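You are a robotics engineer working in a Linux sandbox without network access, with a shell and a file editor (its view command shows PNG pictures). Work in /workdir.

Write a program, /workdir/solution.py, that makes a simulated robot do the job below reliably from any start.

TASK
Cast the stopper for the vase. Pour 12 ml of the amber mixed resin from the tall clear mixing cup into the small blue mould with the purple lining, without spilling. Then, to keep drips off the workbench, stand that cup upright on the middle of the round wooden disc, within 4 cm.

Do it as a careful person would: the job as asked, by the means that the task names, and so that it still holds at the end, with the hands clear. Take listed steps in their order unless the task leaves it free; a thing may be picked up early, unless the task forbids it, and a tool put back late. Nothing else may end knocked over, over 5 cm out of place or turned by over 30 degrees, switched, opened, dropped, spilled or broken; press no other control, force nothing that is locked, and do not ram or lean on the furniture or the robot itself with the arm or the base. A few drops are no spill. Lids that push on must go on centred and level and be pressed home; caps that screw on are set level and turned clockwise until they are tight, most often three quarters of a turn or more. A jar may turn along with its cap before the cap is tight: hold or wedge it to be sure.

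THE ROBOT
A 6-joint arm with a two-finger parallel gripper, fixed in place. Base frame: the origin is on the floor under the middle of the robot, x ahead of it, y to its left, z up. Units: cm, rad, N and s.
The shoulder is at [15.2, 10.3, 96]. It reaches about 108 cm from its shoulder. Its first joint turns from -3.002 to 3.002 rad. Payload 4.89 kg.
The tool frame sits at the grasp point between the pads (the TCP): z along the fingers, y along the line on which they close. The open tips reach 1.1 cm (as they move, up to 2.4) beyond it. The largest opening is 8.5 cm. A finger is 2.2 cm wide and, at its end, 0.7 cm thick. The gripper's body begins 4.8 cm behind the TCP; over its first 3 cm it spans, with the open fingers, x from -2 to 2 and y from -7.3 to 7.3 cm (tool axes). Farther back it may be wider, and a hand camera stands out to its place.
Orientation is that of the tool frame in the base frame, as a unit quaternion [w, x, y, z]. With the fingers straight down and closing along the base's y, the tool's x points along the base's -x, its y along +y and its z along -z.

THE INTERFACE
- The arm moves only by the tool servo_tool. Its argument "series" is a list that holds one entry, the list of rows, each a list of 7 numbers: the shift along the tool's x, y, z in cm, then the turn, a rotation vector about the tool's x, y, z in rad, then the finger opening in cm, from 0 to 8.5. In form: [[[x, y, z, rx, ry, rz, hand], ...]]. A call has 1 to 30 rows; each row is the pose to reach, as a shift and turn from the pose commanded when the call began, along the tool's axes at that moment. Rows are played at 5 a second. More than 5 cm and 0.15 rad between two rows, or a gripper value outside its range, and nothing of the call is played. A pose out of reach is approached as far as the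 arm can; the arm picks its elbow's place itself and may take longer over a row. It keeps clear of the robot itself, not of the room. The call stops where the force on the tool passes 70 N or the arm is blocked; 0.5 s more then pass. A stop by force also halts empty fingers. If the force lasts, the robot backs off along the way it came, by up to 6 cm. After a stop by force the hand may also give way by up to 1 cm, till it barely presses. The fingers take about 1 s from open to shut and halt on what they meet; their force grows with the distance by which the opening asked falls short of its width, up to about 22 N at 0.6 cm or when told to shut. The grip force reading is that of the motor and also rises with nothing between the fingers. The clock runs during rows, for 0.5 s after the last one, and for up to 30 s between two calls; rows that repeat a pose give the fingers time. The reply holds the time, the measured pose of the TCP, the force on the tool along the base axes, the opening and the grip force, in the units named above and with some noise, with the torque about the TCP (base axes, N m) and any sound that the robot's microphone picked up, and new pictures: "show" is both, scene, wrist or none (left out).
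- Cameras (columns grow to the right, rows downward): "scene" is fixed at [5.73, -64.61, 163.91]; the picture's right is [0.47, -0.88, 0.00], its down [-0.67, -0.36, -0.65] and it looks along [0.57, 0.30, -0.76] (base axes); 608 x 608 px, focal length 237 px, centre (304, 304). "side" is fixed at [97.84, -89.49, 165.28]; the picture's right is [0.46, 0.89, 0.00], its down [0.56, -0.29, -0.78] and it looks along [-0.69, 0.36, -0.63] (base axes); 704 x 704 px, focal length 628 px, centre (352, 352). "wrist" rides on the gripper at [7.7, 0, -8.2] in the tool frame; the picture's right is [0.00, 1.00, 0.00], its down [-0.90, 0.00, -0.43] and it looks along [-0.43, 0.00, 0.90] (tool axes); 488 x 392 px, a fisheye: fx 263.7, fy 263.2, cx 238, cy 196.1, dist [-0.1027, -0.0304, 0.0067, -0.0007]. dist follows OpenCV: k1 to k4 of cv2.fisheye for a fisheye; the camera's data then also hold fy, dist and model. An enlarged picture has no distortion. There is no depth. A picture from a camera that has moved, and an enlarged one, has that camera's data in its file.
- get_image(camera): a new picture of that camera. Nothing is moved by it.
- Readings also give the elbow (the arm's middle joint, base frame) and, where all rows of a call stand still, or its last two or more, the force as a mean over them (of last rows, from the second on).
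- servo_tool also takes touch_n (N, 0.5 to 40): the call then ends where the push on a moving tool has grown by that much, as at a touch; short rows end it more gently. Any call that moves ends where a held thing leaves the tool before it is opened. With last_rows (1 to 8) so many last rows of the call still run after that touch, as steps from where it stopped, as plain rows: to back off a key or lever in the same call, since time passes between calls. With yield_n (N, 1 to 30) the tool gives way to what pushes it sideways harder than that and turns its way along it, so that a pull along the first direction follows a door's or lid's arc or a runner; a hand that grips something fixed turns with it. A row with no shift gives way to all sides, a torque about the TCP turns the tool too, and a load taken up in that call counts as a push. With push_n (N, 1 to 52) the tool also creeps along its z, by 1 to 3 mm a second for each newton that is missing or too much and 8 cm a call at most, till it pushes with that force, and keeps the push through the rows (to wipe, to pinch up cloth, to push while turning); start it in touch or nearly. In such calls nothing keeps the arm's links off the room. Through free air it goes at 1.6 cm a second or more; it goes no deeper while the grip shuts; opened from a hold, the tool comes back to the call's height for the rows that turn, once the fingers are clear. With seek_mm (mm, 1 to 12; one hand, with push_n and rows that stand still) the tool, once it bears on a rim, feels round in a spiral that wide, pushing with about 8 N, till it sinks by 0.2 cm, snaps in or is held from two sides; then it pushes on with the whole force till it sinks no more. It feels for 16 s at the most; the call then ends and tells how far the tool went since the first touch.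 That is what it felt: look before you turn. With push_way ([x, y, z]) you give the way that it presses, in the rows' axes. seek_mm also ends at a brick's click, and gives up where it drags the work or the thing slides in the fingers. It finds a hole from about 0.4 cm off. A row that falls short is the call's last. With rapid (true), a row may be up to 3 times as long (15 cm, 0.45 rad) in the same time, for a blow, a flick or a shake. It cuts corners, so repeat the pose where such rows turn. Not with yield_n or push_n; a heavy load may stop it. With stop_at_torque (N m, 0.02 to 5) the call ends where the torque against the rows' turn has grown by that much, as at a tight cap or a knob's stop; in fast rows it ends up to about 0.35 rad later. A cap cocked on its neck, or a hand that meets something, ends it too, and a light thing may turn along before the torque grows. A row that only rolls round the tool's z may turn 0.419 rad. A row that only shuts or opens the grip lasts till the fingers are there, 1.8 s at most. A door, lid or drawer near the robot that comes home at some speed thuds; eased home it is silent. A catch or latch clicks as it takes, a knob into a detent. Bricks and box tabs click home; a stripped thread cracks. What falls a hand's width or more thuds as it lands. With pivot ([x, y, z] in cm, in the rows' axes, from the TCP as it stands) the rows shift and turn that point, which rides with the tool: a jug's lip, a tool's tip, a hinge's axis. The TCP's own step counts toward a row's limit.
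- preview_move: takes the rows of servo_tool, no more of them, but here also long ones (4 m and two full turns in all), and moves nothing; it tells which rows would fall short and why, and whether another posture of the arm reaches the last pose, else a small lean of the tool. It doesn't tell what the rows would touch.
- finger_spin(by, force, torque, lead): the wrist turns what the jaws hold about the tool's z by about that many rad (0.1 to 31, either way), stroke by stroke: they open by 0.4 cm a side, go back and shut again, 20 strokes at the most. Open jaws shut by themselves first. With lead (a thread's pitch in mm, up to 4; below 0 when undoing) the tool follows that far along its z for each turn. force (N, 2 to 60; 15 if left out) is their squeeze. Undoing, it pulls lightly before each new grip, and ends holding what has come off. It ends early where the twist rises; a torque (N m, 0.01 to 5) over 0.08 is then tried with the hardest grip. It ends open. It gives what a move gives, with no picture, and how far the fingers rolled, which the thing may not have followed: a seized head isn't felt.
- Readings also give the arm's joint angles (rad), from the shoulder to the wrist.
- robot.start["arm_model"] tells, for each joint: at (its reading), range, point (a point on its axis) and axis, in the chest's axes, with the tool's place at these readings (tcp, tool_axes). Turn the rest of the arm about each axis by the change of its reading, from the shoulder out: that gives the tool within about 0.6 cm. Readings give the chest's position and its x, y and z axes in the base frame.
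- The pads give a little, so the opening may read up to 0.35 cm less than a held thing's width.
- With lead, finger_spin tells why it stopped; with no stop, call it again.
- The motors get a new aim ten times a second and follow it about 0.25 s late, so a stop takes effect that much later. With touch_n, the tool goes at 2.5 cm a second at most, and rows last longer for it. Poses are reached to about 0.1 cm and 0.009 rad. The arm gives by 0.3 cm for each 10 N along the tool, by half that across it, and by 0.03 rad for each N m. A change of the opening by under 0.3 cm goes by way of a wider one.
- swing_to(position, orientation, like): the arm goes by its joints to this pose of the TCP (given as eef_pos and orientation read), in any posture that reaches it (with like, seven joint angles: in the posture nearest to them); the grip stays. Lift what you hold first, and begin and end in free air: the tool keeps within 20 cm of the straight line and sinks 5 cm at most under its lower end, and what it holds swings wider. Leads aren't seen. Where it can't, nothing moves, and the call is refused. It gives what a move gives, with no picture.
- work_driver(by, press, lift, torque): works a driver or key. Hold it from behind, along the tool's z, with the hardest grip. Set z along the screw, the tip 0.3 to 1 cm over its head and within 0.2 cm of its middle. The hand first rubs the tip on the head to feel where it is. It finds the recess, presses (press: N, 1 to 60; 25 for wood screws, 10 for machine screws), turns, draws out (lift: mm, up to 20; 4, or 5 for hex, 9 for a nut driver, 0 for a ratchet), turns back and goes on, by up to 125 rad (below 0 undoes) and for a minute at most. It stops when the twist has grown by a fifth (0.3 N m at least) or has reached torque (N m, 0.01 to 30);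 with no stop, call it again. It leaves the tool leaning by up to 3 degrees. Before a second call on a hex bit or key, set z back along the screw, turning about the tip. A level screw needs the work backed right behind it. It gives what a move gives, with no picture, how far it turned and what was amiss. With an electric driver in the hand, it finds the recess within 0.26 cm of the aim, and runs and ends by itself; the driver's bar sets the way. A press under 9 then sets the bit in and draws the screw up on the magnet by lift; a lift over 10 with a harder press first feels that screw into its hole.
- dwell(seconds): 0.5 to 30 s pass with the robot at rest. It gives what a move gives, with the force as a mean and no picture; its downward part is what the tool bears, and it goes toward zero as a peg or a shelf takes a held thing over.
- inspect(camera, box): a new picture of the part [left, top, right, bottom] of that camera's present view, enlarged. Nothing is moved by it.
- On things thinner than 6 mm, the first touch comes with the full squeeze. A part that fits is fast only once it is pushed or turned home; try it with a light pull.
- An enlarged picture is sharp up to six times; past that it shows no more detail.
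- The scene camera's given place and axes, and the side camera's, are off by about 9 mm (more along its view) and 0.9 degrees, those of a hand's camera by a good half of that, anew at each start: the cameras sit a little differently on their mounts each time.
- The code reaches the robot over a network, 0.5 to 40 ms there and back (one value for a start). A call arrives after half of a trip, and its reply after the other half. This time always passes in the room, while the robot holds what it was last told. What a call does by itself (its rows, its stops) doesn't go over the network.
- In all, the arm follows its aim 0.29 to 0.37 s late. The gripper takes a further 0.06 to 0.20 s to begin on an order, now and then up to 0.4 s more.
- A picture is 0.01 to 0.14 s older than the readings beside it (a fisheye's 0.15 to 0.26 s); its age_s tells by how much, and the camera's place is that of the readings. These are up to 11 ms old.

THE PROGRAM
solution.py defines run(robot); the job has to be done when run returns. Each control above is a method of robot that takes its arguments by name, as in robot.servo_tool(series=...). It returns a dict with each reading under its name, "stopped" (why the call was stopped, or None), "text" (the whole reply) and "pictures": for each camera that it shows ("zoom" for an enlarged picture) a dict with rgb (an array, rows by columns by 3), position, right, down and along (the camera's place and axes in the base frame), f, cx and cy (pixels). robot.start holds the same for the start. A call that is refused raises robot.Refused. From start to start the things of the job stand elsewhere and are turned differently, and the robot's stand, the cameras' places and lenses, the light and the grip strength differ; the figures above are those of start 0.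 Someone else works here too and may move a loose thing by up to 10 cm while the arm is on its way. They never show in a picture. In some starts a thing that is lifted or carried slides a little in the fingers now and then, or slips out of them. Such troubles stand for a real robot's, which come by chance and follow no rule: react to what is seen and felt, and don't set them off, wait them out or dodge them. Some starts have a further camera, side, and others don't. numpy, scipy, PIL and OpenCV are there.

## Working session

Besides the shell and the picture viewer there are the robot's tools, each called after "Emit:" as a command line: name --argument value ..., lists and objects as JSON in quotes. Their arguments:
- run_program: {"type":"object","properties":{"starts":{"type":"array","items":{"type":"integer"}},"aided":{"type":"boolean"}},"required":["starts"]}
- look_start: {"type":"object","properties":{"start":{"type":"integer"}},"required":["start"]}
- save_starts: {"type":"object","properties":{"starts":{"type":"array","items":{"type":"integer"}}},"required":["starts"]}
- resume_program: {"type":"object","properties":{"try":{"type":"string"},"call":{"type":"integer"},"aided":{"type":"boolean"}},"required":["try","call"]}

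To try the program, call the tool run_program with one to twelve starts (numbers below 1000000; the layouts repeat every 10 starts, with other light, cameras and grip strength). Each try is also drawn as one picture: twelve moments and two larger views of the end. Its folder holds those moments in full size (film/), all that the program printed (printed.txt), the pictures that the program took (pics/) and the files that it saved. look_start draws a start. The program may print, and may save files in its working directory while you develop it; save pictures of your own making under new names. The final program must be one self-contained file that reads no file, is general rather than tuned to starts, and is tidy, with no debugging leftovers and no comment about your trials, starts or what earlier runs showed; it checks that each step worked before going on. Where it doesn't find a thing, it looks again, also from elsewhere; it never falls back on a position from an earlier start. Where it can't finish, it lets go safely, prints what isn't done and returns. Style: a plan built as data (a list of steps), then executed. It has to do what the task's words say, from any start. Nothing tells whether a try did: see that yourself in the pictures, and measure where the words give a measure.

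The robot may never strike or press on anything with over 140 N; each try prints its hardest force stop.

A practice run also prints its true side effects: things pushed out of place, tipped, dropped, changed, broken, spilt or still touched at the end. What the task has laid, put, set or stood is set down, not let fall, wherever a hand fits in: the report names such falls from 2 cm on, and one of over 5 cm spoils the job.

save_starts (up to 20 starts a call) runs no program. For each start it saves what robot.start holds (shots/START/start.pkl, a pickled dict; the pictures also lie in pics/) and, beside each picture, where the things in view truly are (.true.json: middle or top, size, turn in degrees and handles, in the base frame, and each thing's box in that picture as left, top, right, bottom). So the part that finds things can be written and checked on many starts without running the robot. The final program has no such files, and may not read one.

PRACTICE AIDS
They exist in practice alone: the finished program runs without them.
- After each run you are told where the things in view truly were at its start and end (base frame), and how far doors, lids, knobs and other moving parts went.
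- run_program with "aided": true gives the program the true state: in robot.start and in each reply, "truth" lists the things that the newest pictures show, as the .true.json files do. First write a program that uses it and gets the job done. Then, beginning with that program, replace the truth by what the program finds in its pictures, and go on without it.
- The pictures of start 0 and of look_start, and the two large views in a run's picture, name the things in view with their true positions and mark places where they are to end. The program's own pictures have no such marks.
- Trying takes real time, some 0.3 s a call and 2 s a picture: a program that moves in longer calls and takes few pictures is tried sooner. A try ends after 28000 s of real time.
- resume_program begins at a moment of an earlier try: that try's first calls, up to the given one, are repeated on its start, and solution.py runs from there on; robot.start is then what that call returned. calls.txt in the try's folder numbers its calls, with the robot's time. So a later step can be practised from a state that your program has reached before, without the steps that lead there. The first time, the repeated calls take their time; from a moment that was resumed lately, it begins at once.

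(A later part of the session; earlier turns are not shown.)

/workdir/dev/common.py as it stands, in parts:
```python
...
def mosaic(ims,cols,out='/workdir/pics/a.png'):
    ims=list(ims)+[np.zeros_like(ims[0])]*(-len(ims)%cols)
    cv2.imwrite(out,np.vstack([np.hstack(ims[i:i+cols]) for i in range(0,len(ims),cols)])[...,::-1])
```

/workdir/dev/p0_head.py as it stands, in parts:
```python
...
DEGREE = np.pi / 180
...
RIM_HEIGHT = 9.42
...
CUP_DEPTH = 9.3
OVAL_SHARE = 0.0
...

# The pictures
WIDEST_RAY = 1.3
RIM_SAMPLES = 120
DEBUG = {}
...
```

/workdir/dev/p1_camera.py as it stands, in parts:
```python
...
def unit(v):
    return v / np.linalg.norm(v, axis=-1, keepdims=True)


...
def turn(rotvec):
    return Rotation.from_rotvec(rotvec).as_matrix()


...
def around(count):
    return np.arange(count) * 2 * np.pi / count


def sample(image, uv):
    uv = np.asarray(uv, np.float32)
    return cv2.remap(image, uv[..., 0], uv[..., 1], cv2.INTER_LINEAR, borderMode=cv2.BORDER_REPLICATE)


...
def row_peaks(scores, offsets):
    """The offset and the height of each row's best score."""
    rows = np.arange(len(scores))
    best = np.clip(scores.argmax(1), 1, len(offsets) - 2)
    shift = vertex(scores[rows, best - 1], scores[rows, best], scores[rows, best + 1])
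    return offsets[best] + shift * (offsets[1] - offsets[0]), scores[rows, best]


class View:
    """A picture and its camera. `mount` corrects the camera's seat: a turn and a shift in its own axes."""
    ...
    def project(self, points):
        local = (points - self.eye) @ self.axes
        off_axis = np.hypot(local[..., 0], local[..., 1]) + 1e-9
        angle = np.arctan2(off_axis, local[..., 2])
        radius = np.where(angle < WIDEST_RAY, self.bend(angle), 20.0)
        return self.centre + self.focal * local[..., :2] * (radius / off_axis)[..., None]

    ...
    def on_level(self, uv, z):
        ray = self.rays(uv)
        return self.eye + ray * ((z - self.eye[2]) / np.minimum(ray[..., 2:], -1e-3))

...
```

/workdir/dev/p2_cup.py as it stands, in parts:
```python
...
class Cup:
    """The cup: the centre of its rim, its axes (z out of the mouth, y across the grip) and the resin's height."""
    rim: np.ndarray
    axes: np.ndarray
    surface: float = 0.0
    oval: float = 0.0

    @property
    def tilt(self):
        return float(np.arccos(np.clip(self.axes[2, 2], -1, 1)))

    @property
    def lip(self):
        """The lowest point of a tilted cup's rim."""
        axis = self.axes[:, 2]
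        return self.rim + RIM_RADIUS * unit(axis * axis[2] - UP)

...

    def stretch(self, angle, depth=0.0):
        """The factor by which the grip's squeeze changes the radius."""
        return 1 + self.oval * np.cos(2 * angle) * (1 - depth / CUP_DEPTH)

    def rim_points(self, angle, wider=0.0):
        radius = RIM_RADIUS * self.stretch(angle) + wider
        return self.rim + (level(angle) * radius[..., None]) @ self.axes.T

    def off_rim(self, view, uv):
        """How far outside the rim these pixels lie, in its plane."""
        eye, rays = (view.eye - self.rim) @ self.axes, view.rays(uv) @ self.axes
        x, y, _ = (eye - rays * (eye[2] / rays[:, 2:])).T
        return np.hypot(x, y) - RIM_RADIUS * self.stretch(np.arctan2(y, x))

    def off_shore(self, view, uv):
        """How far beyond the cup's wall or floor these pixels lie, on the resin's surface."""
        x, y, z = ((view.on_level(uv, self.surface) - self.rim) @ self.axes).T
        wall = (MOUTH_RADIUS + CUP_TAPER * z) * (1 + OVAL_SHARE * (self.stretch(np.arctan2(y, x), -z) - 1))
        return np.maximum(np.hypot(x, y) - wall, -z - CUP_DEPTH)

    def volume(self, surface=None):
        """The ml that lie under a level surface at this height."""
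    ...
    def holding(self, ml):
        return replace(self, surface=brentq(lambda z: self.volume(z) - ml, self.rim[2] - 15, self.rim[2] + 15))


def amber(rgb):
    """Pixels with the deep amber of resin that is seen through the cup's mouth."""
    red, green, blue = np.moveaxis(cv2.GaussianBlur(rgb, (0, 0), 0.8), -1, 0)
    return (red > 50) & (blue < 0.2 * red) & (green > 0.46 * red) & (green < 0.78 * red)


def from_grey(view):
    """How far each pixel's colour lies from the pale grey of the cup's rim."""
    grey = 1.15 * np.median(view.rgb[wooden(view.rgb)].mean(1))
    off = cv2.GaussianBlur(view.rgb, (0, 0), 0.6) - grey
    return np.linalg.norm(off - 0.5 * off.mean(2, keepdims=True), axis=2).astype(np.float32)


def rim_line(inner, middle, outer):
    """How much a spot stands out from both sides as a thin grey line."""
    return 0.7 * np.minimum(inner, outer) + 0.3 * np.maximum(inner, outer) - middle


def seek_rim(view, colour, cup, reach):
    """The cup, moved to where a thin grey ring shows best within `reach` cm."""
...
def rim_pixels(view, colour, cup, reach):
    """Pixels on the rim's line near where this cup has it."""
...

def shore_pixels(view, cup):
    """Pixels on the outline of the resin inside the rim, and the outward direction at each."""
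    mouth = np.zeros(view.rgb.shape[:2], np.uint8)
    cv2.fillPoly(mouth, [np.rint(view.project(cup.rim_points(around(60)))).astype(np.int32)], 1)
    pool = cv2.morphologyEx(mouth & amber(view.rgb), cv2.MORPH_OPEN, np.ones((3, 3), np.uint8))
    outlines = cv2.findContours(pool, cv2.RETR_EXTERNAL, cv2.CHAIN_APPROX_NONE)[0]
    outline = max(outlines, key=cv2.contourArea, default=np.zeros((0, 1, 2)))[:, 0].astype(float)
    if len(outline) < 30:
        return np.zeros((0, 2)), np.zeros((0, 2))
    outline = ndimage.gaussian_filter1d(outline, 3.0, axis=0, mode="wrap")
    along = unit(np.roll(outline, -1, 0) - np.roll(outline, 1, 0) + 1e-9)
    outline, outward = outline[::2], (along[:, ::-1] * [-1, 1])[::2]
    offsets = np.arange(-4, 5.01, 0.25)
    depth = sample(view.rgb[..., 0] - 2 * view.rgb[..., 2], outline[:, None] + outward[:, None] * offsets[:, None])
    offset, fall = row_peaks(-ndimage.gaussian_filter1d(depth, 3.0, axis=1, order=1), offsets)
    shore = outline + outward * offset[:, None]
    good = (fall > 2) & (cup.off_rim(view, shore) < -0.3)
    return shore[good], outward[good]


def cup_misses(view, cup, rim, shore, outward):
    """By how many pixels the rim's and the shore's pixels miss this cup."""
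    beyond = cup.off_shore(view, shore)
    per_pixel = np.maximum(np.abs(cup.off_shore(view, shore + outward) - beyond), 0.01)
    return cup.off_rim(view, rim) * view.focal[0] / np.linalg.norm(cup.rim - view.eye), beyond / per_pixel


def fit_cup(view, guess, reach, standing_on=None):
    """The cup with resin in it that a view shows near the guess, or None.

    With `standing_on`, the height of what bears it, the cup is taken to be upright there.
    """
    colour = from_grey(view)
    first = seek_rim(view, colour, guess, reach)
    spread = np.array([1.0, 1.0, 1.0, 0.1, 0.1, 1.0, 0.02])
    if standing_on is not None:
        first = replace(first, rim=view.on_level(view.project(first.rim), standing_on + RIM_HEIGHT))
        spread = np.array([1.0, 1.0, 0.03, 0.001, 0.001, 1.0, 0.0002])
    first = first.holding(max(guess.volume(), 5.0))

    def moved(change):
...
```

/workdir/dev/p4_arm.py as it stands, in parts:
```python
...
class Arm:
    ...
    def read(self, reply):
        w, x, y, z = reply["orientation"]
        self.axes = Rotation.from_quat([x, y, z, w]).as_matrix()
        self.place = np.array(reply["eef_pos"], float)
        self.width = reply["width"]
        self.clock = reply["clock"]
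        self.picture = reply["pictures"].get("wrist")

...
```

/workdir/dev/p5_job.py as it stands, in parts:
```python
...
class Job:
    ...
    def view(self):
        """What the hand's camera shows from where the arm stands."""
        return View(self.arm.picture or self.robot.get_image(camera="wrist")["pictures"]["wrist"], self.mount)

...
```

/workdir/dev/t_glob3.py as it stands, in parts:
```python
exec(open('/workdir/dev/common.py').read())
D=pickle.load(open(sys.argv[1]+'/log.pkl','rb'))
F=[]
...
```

```bash
cd /workdir && sed -i 's/^for PRI in .*/for PRI in (np.array([1e3,0,0,0,1e4]),)*1:/; s/^X0=.*/X0=np.array([1.0,3.64,0.098,9.35,0])/' dev/t_glob3.py && python3 dev/t_glob3.py runs/010_start20 2>&1 | cut -c1-140
```

```text
{'SHRINK': 1.0, 'MOUTH_RADIUS': 3.609, 'CUP_TAPER': 0.095, 'CUP_DEPTH': 9.368, 'MEN': -0.0} [40.57 29.51] 1258.0767010752754
pre 0.35 V 40.98 oval 0.0000 [ 0.12  6.8  20.28] 99.21 [  0.09 -18.66] [0.22, 0.33]
t0 0.36 V 40.77 oval 0.0183 [-0.09  2.61  9.03] 114.19 [ -0.04 -19.04] [0.35, 0.13]
t20 20.39 V 41.22 oval 0.0187 [-0.09  2.61  9.02] 110.08 [  0.01 -19.13] [0.65, 0.17]
t35 34.81 V 40.29 oval 0.0183 [-0.09  2.59  9.03] 106.93 [ -0.04 -19.29] [0.67, 0.27]
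t45 45.01 V 40.18 oval 0.0184 [-0.09  2.63  9.03] 105.29 [ -0.04 -18.9 ] [0.68, 0.23]
t55 54.03 V 40.36 oval 0.0200 [-0.09  2.62  9.  ] 103.9 [ -0.03 -18.83] [0.58, 0.25]
b55 53.82 V 29.40 oval 0.0199 [-0.09  2.62  8.99] 103.78 [  0.02 -17.98] [0.61, 0.18]
b45 43.67 V 29.29 oval 0.0195 [-0.09  2.62  9.01] 105.29 [  0.04 -17.9 ] [0.75, 0.28]
b35 34.60 V 29.32 oval 0.0182 [-0.09  2.61  9.02] 106.89 [  0.  -17.9] [0.67, 0.18]
b20 20.60 V 30.02 oval 0.0178 [-0.09  2.61  9.02] 110.01 [  0.08 -17.9 ] [0.71, 0.2]
b0 0.63 V 30.23 oval 0.0184 [-0.08  2.61  9.01] 114.16 [  0.06 -17.79] [0.43, 0.22]
post 0.32 V 29.22 oval -0.0000 [-0.05  4.79 15.71] 101.1 [  0.33 -17.08] [0.14, 0.38]
post2 0.30 V 29.38 oval 0.0000 [-0.15  7.67 25.28] 101.09 [  0.37 -17.09] [0.17, 0.36]
```

```bash
cd /workdir && sed -i 's/^MOUTH_RADIUS = .*/MOUTH_RADIUS = 3.61/; s/^CUP_TAPER = .*/CUP_TAPER = 0.095/; s/^CUP_DEPTH = .*/CUP_DEPTH = 9.37/; /^OVAL_SHARE/d' dev/p0_head.py && python3 - <<'E'
s=open('dev/p2_cup.py').read()
s=s.replace("    oval: float = 0.0","    squeeze: float = 0.0")
s=s.replace('''    def stretch(self, angle, depth=0.0):
        """The factor by which the grip's squeeze changes the radius."""
        return 1 + self.oval * np.cos(2 * angle) * (1 - depth / CUP_DEPTH)''','''    def stretch(self, angle):
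        """The factor by which the grip's squeeze changes the radius."""
        return 1 - self.squeeze * np.sin(angle) ** 2''')
s=s.replace("* (1 + OVAL_SHARE * (self.stretch(np.arctan2(y, x), -z) - 1))","* self.stretch(np.arctan2(y, x))")
i=s.index("def fit_cup")
s=s[:i]+'''def fit_cup(view, guess, reach=0.0, standing_on=None):
    """The cup with resin in it that a view shows within `reach` of the guess, or None.

    With `standing_on`, the height of what bears it, the cup is taken to be upright there.
    """
    colour = from_grey(view)
    first = seek_rim(view, colour, guess, reach) if reach else guess
    spread = np.array([1.0, 1.0, 1.0, 0.1, 0.1, 1.0, 0.01])
    if standing_on is not None:
        first = replace(first, rim=view.on_level(view.project(first.rim), standing_on + RIM_HEIGHT))
        spread = np.array([1.0, 1.0, 0.03, 0.001, 0.001, 1.0, 0.0002])
    first = first.holding(max(guess.volume(), 5.0))

    def moved(change):
        return Cup(first.rim + change[:3], first.axes @ turn([change[3], change[4], 0]),
                   first.surface + change[5], first.squeeze + change[6])

    def misses(change, *scales):
        off_rim, off_shore = cup_misses(view, moved(change), rim, shore, outward)
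        return np.concatenate([off_rim / scales[0], off_shore / scales[1], change / spread])

    change = np.zeros(7)
    for band, loss in ((0.3, "soft_l1"), (0.16, "cauchy")):
        rim = rim_pixels(view, colour, moved(change), band)
        shore, outward = shore_pixels(view, moved(change))
        if len(rim) < 0.3 * RIM_SAMPLES or len(shore) < 15:
            return None
        for _ in range(2):
            off_rim, off_shore = np.abs(cup_misses(view, moved(change), rim, shore, outward)[0]), np.abs(cup_misses(view, moved(change), rim, shore, outward)[1])
            scales = 0.2 + 1.5 * np.median(off_rim), 0.2 + 4 * np.median(off_shore)
            change = least_squares(misses, change, args=scales, loss=loss, x_scale=spread, max_nfev=12).x
    cup = moved(change)
    near = 0.8 + 0.08 * view.focal[0] / np.linalg.norm(cup.rim - view.eye)
    on_rim, on_shore = (np.abs(miss) < near for miss in cup_misses(view, cup, rim, shore, outward))
    DEBUG.update(rim=rim, shore=shore, outward=outward, q=(on_rim.sum() / RIM_SAMPLES, on_shore.mean(), *scales), cup=cup)
    return cup if on_rim.sum() > 0.35 * RIM_SAMPLES and on_shore.mean() > 0.6 else None


'''
open('dev/p2_cup.py','w').write(s)
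E
cat > dev/t_seq.py <<'E'
exec(open('/workdir/dev/common.py').read())
D=pickle.load(open(sys.argv[1]+'/log.pkl','rb'))
prev=None
for tag,i,c in D['cups']:
    if tag[0] not in 'tb' and tag!='pour': continue
    o=D['log'][i-1][3]
    v=View(D['log'][i][3]['pictures']['zoom'],D['mount']); w=View(o['pictures']['wrist'],D['mount'])
    g=Cup(c['rim'],c['axes'],c['surface'],0.03) if prev is None else replace(prev[1],rim=v.eye+v.axes@((prev[1].rim-prev[0].eye)@prev[0].axes),axes=v.axes@prev[0].axes.T@prev[1].axes).holding(prev[1].volume())
    t0=time.time(); a=fit_cup(w,g,1.8); qa=DEBUG['q']; t1=time.time(); b=fit_cup(v,a); t2=time.time()
    prev=v,b
    pitch=np.arctan2(-v.axes[2,2],-v.axes[2,1])/DEGREE-70.5
    print('%5s %5.1f arm %.2f | tilt %.2f V %.1f |'%(tag,o['clock'],pitch,a.tilt/DEGREE,a.volume()),'tilt %.2f V %.2f head %.3f sq %.3f'%(b.tilt/DEGREE,b.volume(),b.surface-b.lip[2],b.squeeze),(b.rim-v.eye)@v.axes,np.array(DEBUG['q']),'%.2f %.2f'%(t1-t0,t2-t1))
E
python3 dev/t_seq.py runs/010_start20
```

```text
   t0  69.1 arm 0.41 | tilt 0.19 V 38.6 | tilt 0.34 V 41.09 head -7.679 sq 0.038 [-0.09  2.61  9.02] [0.8  1.   0.7  0.73] 0.20 0.14
  t20  77.8 arm 20.38 | tilt 19.94 V 39.3 | tilt 20.36 V 41.65 head -5.913 sq 0.038 [-0.08  2.61  9.01] [0.78 1.   1.19 0.91] 0.20 0.13
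  t35  81.1 arm 34.63 | tilt 34.12 V 39.1 | tilt 34.74 V 40.23 head -4.276 sq 0.036 [-0.09  2.6   9.03] [0.72 1.   1.3  1.7 ] 0.21 0.15
  t45  84.3 arm 45.25 | tilt 44.66 V 39.6 | tilt 45.19 V 40.08 head -2.950 sq 0.036 [-0.09  2.62  9.03] [0.64 0.95 1.29 1.18] 0.21 0.14Traceback (most recent call last):
  File "/workdir/dev/t_seq.py", line 9, in <module>
    t0=time.time(); a=fit_cup(w,g,1.8); qa=DEBUG['q']; t1=time.time(); b=fit_cup(v,a); t2=time.time()
                                                                         ~~~~~~~^^^^^
  File "/workdir/dev/p2_cup.py", line 146, in fit_cup
    first = first.holding(max(guess.volume(), 5.0))
            ^^^^^^^^^^^^^
AttributeError: 'NoneType' object has no attribute 'holding'
```

```bash
cd /workdir && python3 - <<'E'
s=open('dev/p2_cup.py').read()
i=s.index("def from_grey"); j=s.index("def rim_line")
s=s[:i]+'''def from_grey(view):
    """How far each pixel's colour lies from the middling grey of the cup's rim."""
    rgb = cv2.GaussianBlur(view.rgb, (0, 0), 0.6)
    light = rgb.mean(2)
    return np.linalg.norm(rgb - light[..., None], axis=2) + 0.6 * np.abs(light - np.clip(light, 85, 150))


'''+s[j:]
open('dev/p2_cup.py','w').write(s)
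E
sed -i "s/np.array(DEBUG\['q'\]),'%.2f %.2f'%(t1-t0,t2-t1)/np.array(qa[:2]+DEBUG['q'])/" dev/t_seq.py; python3 dev/t_seq.py runs/010_start20
```

```text
   t0  69.1 arm 0.41 | tilt 0.15 V 38.7 | tilt 0.44 V 41.15 head -7.670 sq 0.039 [-0.09  2.6   9.02] [0.83 1.   0.86 1.   0.74 0.72]
  t20  77.8 arm 20.38 | tilt 19.94 V 39.4 | tilt 20.48 V 41.52 head -5.905 sq 0.038 [-0.09  2.6   9.02] [0.71 1.   0.8  1.   0.75 0.99]
  t35  81.1 arm 34.63 | tilt 34.32 V 39.2 | tilt 34.74 V 40.20 head -4.277 sq 0.038 [-0.09  2.59  9.02] [0.78 0.99 0.81 1.   0.78 1.74]
  t45  84.3 arm 45.25 | tilt 44.69 V 39.6 | tilt 45.36 V 40.01 head -2.931 sq 0.035 [-0.09  2.61  9.04] [0.69 1.   0.74 0.95 0.87 1.12]Traceback (most recent call last):
  File "/workdir/dev/t_seq.py", line 9, in <module>
    t0=time.time(); a=fit_cup(w,g,1.8); qa=DEBUG['q']; t1=time.time(); b=fit_cup(v,a); t2=time.time()
                                                                         ~~~~~~~^^^^^
  File "/workdir/dev/p2_cup.py", line 146, in fit_cup
    first = first.holding(max(guess.volume(), 5.0))
            ^^^^^^^^^^^^^
AttributeError: 'NoneType' object has no attribute 'holding'
```

```bash
cd /workdir && sed "s/qa=DEBUG\['q'\]; /qa=DEBUG['q']; (a is None) and (print(qa,DEBUG['cup'],g), mosaic([draw_cup(w,g,DEBUG,440),draw_cup(w,seek_rim(w,from_grey(w),g,1.8),DEBUG,440),draw_cup(w,DEBUG['cup'],DEBUG,440)],3), sys.exit()); /" dev/t_seq.py > dev/t_tmp.py; python3 dev/t_tmp.py runs/010_start20 | tail -7
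```

```text
  t35  81.1 arm 34.63 | tilt 34.32 V 39.2 | tilt 34.74 V 40.20 head -4.277 sq 0.038 [-0.09  2.59  9.02] [0.78 0.99 0.81 1.   0.78 1.74]
  t45  84.3 arm 45.25 | tilt 44.69 V 39.6 | tilt 45.36 V 40.01 head -2.931 sq 0.035 [-0.09  2.61  9.04] [0.69 1.   0.74 0.95 0.87 1.12]
(np.float64(0.7333333333333333), np.float64(0.4264705882352941), np.float64(0.6999262861393691), np.float64(15.490353806201284)) Cup(rim=array([ 48.25, -40.03, 103.81]), axes=array([[ 0.55, -0.18,  0.81],
       [ 0.08,  0.98,  0.16],
       [-0.83, -0.02,  0.56]]), surface=np.float64(98.9207279689569), squeeze=np.float64(0.034085206496677914)) Cup(rim=array([ 48.2 , -40.17, 103.86]), axes=array([[ 0.57, -0.14,  0.81],
       [ 0.09,  0.99,  0.11],
       [-0.81,  0.01,  0.58]]), surface=99.03516665377475, squeeze=np.float64(0.03530722415754777))
```

View /workdir/pics/a.png

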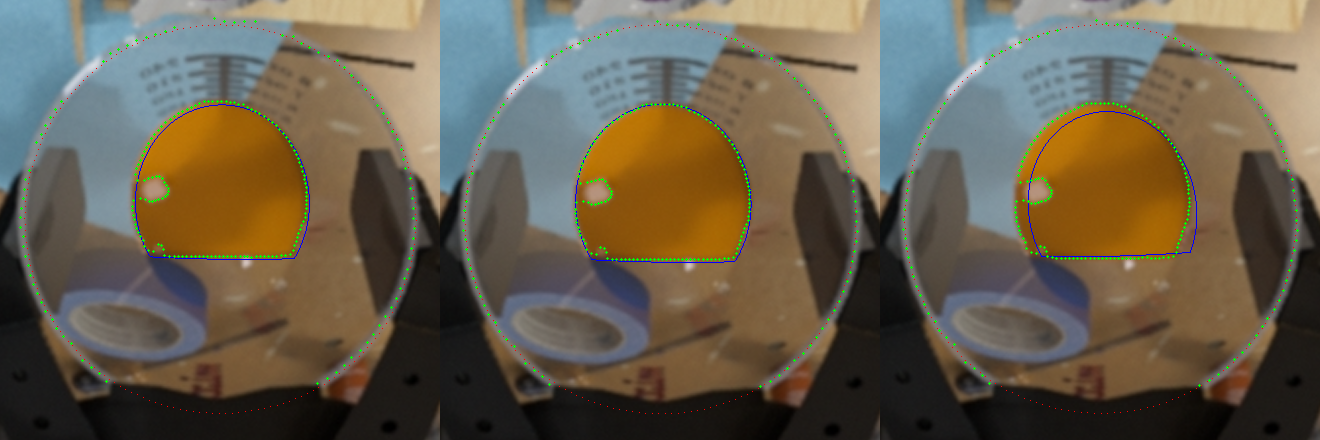

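```bash
cd /workdir && python3 - <<'E'
s=open('dev/p2_cup.py').read()
i=s.index("def shore_pixels")
s=s[:i]+'''def shore_pixels(view, cup):
    """Pixels on the outline of the resin inside the rim, without the notches that glints cut into it."""
    mouth = np.zeros(view.rgb.shape[:2], np.uint8)
    cv2.fillPoly(mouth, [np.rint(view.project(cup.rim_points(around(60), wider=-0.2))).astype(np.int32)], 1)
    pool = cv2.morphologyEx(mouth & amber(view.rgb), cv2.MORPH_OPEN, np.ones((3, 3), np.uint8))
    outline = max(cv2.findContours(pool, cv2.RETR_EXTERNAL, cv2.CHAIN_APPROX_NONE)[0], key=cv2.contourArea, default=[])
    if len(outline) < 30:
        return np.zeros((0, 2))
    cv2.fillConvexPoly(pool, cv2.convexHull(outline), 1)
    inset = cv2.distanceTransform(pool, cv2.DIST_L2, 3)[outline[:, 0, 1], outline[:, 0, 0]]
    line = ndimage.gaussian_filter1d(outline[:, 0].astype(float), 3.0, axis=0, mode="wrap")
    outward = unit(np.roll(line, -1, 0) - np.roll(line, 1, 0) + 1e-9)[:, ::-1] * [-1, 1]
    offsets = np.arange(-4, 5.01, 0.25)
    depth = sample(view.rgb[..., 0] - 2 * view.rgb[..., 2], line[:, None] + outward[:, None] * offsets[:, None])
    offset, fall = row_peaks(-ndimage.gaussian_filter1d(depth, 3.0, axis=1, order=1), offsets)
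    shore = line + outward * offset[:, None]
    return shore[(fall > 2) & (inset < 1 + len(line) / 150) & (cup.off_rim(view, shore) < -0.4)][::2]


def fit_cup(view, guess, reach=0.0, standing_on=None):
    """The cup with resin in it that a view shows within `reach` of the guess, or None.

    With `standing_on`, the height of what bears it, the cup is taken to be upright there.
    """
    colour = from_grey(view)
    first = seek_rim(view, colour, guess, reach) if reach else guess
    spread = np.array([1.0, 1.0, 1.0, 0.1, 0.1, 1.0, 0.01])
    if standing_on is not None:
        first = replace(first, rim=view.on_level(view.project(first.rim), standing_on + RIM_HEIGHT))
        spread = np.array([1.0, 1.0, 0.03, 0.001, 0.001, 1.0, 0.0002])
    first = first.holding(max(guess.volume(), 5.0))
    pixel = np.linalg.norm(first.rim - view.eye) / view.focal[0]

    def moved(change):
        return Cup(first.rim + change[:3], first.axes @ turn([change[3], change[4], 0]),
                   first.surface + change[5], first.squeeze + change[6])

    def misses(change):
        cup = moved(change)
        return cup.off_rim(view, rim) / pixel, cup.off_shore(view, shore) / slope

    def weighed(change, rim_scale, shore_scale):
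        off_rim, off_shore = misses(change)
        return np.concatenate([off_rim / rim_scale, off_shore / shore_scale, change / spread])

    change = np.zeros(7)
    for band, loss in ((0.3, "soft_l1"), (0.16, "cauchy")):
        cup = moved(change)
        rim, shore = rim_pixels(view, colour, cup, band), shore_pixels(view, cup)
        if len(rim) < 0.3 * RIM_SAMPLES or len(shore) < 15:
            return None
        slope = np.hypot(*(cup.off_shore(view, shore + step) - cup.off_shore(view, shore) for step in np.eye(2)))
        slope = np.maximum(slope, 0.2 * pixel)
        for _ in range(2):
            off_rim, off_shore = (np.median(np.abs(miss)) for miss in misses(change))
            change = least_squares(weighed, change, args=(0.2 + 1.5 * off_rim, 0.2 + 4 * off_shore),
                                   loss=loss, x_scale=spread, max_nfev=12).x
    on_rim, on_shore = (np.abs(miss) < 0.8 + 0.08 / pixel for miss in misses(change))
    DEBUG.update(rim=rim, shore=shore, q=(on_rim.sum() / RIM_SAMPLES, on_shore.mean(), off_rim, off_shore), cup=moved(change))
    return moved(change) if on_rim.sum() > 0.35 * RIM_SAMPLES and on_shore.mean() > 0.6 else None


'''
open('dev/p2_cup.py','w').write(s)
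E
python3 dev/t_seq.py runs/010_start20
```

```text
   t0  69.1 arm 0.41 | tilt 0.15 V 38.7 | tilt 0.44 V 41.18 head -7.669 sq 0.039 [-0.09  2.6   9.01] [0.83 1.   0.86 1.   0.37 0.12]
  t20  77.8 arm 20.38 | tilt 19.94 V 39.4 | tilt 20.48 V 41.52 head -5.905 sq 0.038 [-0.09  2.6   9.02] [0.69 1.   0.8  1.   0.37 0.2 ]
  t35  81.1 arm 34.63 | tilt 34.32 V 39.2 | tilt 34.78 V 40.17 head -4.273 sq 0.038 [-0.09  2.59  9.02] [0.78 1.   0.81 1.   0.4  0.36]
  t45  84.3 arm 45.25 | tilt 44.68 V 39.6 | tilt 45.35 V 40.04 head -2.931 sq 0.035 [-0.09  2.61  9.04] [0.69 1.   0.74 1.   0.42 0.19]
  t55  87.6 arm 54.34 | tilt 53.42 V 39.8 | tilt 54.01 V 40.31 head -1.819 sq 0.036 [-0.08  2.63  9.02] [0.73 0.99 0.79 1.   0.48 0.15]
  t62  90.6 arm 62.23 | tilt 60.57 V 36.1 | tilt 61.69 V 34.53 head -1.044 sq 0.040 [-0.08  2.62  8.99] [0.82 1.   0.84 0.99 0.34 0.54]
  t66  93.4 arm 65.09 | tilt 63.46 V 36.3 | tilt 64.41 V 34.98 head -0.707 sq 0.038 [-0.09  2.62  8.99] [0.77 0.99 0.81 0.98 0.31 0.68]
  t68  95.9 arm 66.82 | tilt 64.75 V 37.5 | tilt 65.67 V 35.95 head -0.533 sq 0.036 [-0.09  2.64  9.01] [0.79 1.   0.82 0.97 0.34 0.92]
 pour  97.9 arm 67.30 | tilt 64.84 V 37.6 | tilt 65.64 V 36.25 head -0.528 sq 0.036 [-0.1   2.65  9.01] [0.78 1.   0.8  0.99 0.36 1.36]
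 pour  99.8 arm 67.79 | tilt 65.34 V 37.0 | tilt 65.97 V 36.49 head -0.483 sq 0.038 [-0.09  2.65  8.99] [0.77 1.   0.8  0.99 0.33 1.11]
 pour 101.7 arm 67.77 | tilt 65.09 V 36.7 | tilt 66.91 V 33.44 head -0.461 sq 0.037 [-0.09  2.63  9.  ] [0.78 0.98 0.81 0.95 0.37 0.91]
 pour 103.6 arm 68.25 | tilt 66.52 V 36.8 | tilt 67.18 V 35.26 head -0.380 sq 0.038 [-0.09  2.63  8.99] [0.78 1.   0.79 0.98 0.31 0.81]
 pour 105.6 arm 68.72 | tilt 66.77 V 37.1 | tilt 67.42 V 35.96 head -0.335 sq 0.040 [-0.08  2.64  8.98] [0.78 1.   0.78 0.98 0.39 0.47]
 pour 107.6 arm 69.18 | tilt 66.07 V 38.8 | tilt 66.81 V 37.20 head -0.370 sq 0.040 [-0.09  2.67  8.97] [0.78 1.   0.79 0.95 0.36 1.9 ]
 pour 109.5 arm 69.18 | tilt 66.78 V 37.1 | tilt 67.79 V 35.24 head -0.312 sq 0.042 [-0.09  2.64  8.95] [0.78 0.99 0.81 0.95 0.36 1.43]
 pour 111.4 arm 69.66 | tilt 66.95 V 37.2 | tilt 68.32 V 34.61 head -0.272 sq 0.042 [-0.09  2.64  8.95] [0.78 1.   0.78 0.96 0.31 0.75]
 pour 113.4 arm 70.15 | tilt 67.11 V 37.5 | tilt 67.64 V 36.90 head -0.286 sq 0.042 [-0.09  2.67  8.94] [0.76 1.   0.78 0.98 0.34 0.67]
 pour 115.4 arm 70.14 | tilt 66.68 V 38.2 | tilt 67.36 V 37.40 head -0.304 sq 0.043 [-0.09  2.68  8.93] [0.78 1.   0.78 1.   0.33 0.8 ]
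 pour 117.4 arm 70.63 | tilt 67.54 V 38.0 | tilt 67.70 V 37.53 head -0.263 sq 0.042 [-0.09  2.68  8.95] [0.79 1.   0.78 1.   0.37 0.95]
 pour 119.3 arm 71.10 | tilt 69.16 V 36.6 | tilt 69.57 V 35.94 head -0.102 sq 0.041 [-0.09  2.64  8.96] [0.78 0.98 0.82 0.95 0.38 0.88]
 pour 121.3 arm 71.58 | tilt 69.44 V 36.7 | tilt 69.75 V 35.86 head -0.084 sq 0.042 [-0.08  2.65  8.96] [0.78 0.98 0.78 0.93 0.39 0.87]
 pour 123.3 arm 71.57 | tilt 69.27 V 36.3 | tilt 69.72 V 35.26 head -0.103 sq 0.042 [-0.08  2.65  8.95] [0.79 0.95 0.8  0.91 0.35 1.14]
 pour 125.2 arm 72.06 | tilt 69.34 V 37.0 | tilt 69.98 V 35.41 head -0.071 sq 0.042 [-0.08  2.65  8.95] [0.77 0.99 0.79 0.91 0.32 1.43]
 pour 127.3 arm 72.51 | tilt 69.91 V 36.9 | tilt 69.97 V 36.77 head -0.039 sq 0.042 [-0.08  2.66  8.95] [0.8  1.   0.81 0.94 0.32 0.99]
 pour 129.2 arm 73.00 | tilt 70.75 V 35.5 | tilt 70.89 V 35.53 head 0.026 sq 0.043 [-0.09  2.65  8.95] [0.78 0.99 0.78 0.99 0.29 0.5 ]
 pour 131.2 arm 73.01 | tilt 70.97 V 35.5 | tilt 71.27 V 35.09 head 0.055 sq 0.043 [-0.08  2.64  8.95] [0.78 0.99 0.8  0.99 0.35 0.44]
 pour 133.2 arm 73.47 | tilt 71.56 V 34.7 | tilt 71.53 V 35.27 head 0.085 sq 0.043 [-0.08  2.64  8.94] [0.78 0.98 0.78 0.98 0.3  0.38]
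 pour 135.2 arm 73.97 | tilt 71.43 V 35.9 | tilt 71.31 V 36.53 head 0.093 sq 0.043 [-0.09  2.66  8.94] [0.78 1.   0.8  0.95 0.34 0.62]
 pour 137.2 arm 73.97 | tilt 71.97 V 35.1 | tilt 71.94 V 35.51 head 0.132 sq 0.044 [-0.08  2.65  8.94] [0.74 0.99 0.75 0.96 0.39 0.61]
 pour 139.2 arm 74.43 | tilt 72.86 V 34.0 | tilt 72.92 V 33.90 head 0.190 sq 0.043 [-0.08  2.64  8.95] [0.76 0.99 0.76 0.96 0.35 0.42]
 pour 141.1 arm 74.93 | tilt 73.47 V 31.6 | tilt 73.39 V 32.29 head 0.198 sq 0.042 [-0.08  2.64  8.95] [0.75 1.   0.75 0.99 0.3  0.65]
 pour 143.0 arm 75.39 | tilt 72.66 V 31.6 | tilt 72.84 V 31.61 head 0.127 sq 0.041 [-0.09  2.66  8.95] [0.77 1.   0.76 0.97 0.34 1.08]
 pour 145.0 arm 75.39 | tilt 73.42 V 29.4 | tilt 73.73 V 29.14 head 0.154 sq 0.043 [-0.07  2.64  8.94] [0.74 1.   0.74 1.   0.32 1.06]
 pour 147.0 arm 75.87 | tilt 74.22 V 28.4 | tilt 74.61 V 27.37 head 0.196 sq 0.040 [-0.08  2.63  8.97] [0.72 0.99 0.78 0.96 0.37 0.82]
 pour 148.9 arm 76.35 | tilt 74.66 V 26.7 | tilt 74.71 V 26.61 head 0.186 sq 0.042 [-0.08  2.64  8.95] [0.77 0.99 0.74 0.98 0.33 0.91]
 pour 150.9 arm 76.85 | tilt 75.26 V 25.1 | tilt 75.28 V 24.93 head 0.198 sq 0.042 [-0.08  2.63  8.95] [0.76 1.   0.75 0.96 0.37 0.73]
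 pour 152.8 arm 76.85 | tilt 75.35 V 23.7 | tilt 75.38 V 23.55 head 0.171 sq 0.040 [-0.08  2.63  8.97] [0.75 0.97 0.78 0.95 0.4  0.78]
  b68 155.8 arm 68.74 | tilt 66.33 V 25.6 | tilt 67.03 V 25.16 head -0.697 sq 0.037 [-0.09  2.63  8.99] [0.74 1.   0.81 0.97 0.37 0.96]
  b68 158.4 arm 68.21 | tilt 66.03 V 25.8 | tilt 66.44 V 25.80 head -0.746 sq 0.038 [-0.09  2.63  8.99] [0.78 1.   0.81 0.98 0.43 0.8 ]
  b66 161.0 arm 65.56 | tilt 63.71 V 25.4 | tilt 63.96 V 25.76 head -1.048 sq 0.038 [-0.09  2.63  8.99] [0.78 0.98 0.81 0.98 0.29 0.65]
  b62 163.7 arm 62.50 | tilt 60.56 V 25.4 | tilt 60.86 V 25.60 head -1.440 sq 0.033 [-0.1   2.64  9.03] [0.78 1.   0.82 0.99 0.31 0.6 ]
  b55 166.7 arm 55.02 | tilt 53.39 V 29.0 | tilt 53.83 V 29.38 head -2.201 sq 0.036 [-0.08  2.62  9.02] [0.79 0.99 0.81 1.   0.44 0.13]
  b45 170.0 arm 44.97 | tilt 43.42 V 28.6 | tilt 43.73 V 29.33 head -3.511 sq 0.036 [-0.09  2.61  9.03] [0.72 1.   0.69 1.   0.46 0.26]
  b35 172.9 arm 35.89 | tilt 34.39 V 28.4 | tilt 34.68 V 29.33 head -4.663 sq 0.037 [-0.09  2.6   9.02] [0.73 1.   0.78 1.   0.41 0.22]
  b20 176.5 arm 21.89 | tilt 20.17 V 28.3 | tilt 20.68 V 30.47 head -6.286 sq 0.036 [-0.09  2.6   9.02] [0.76 1.   0.8  1.   0.33 0.15]
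   b0 180.3 arm 0.98 | tilt 0.88 V 28.9 | tilt 0.63 V 30.90 head -8.056 sq 0.039 [-0.09  2.61  9.01] [0.77 1.   0.84 1.   0.3  0.14]
```

```bash
cd /workdir && cat > dev/t_tmp.py <<'E'
exec(open('/workdir/dev/common.py').read())
D=pickle.load(open('runs/010_start20/log.pkl','rb'))
ims=[]
for k in (32,33,34,35,37,39,41,42):
    tag,i,c=D['cups'][k]; im=D['log'][i-1][3]['pictures']['wrist']['rgb'][60:225,155:320]
    ims.append(cv2.resize(np.clip(im*1.4,0,255).astype(np.uint8),(330,330),interpolation=cv2.INTER_CUBIC))
mosaic(ims,4)
E
python3 dev/t_tmp.py
```

```text
(no output)
```

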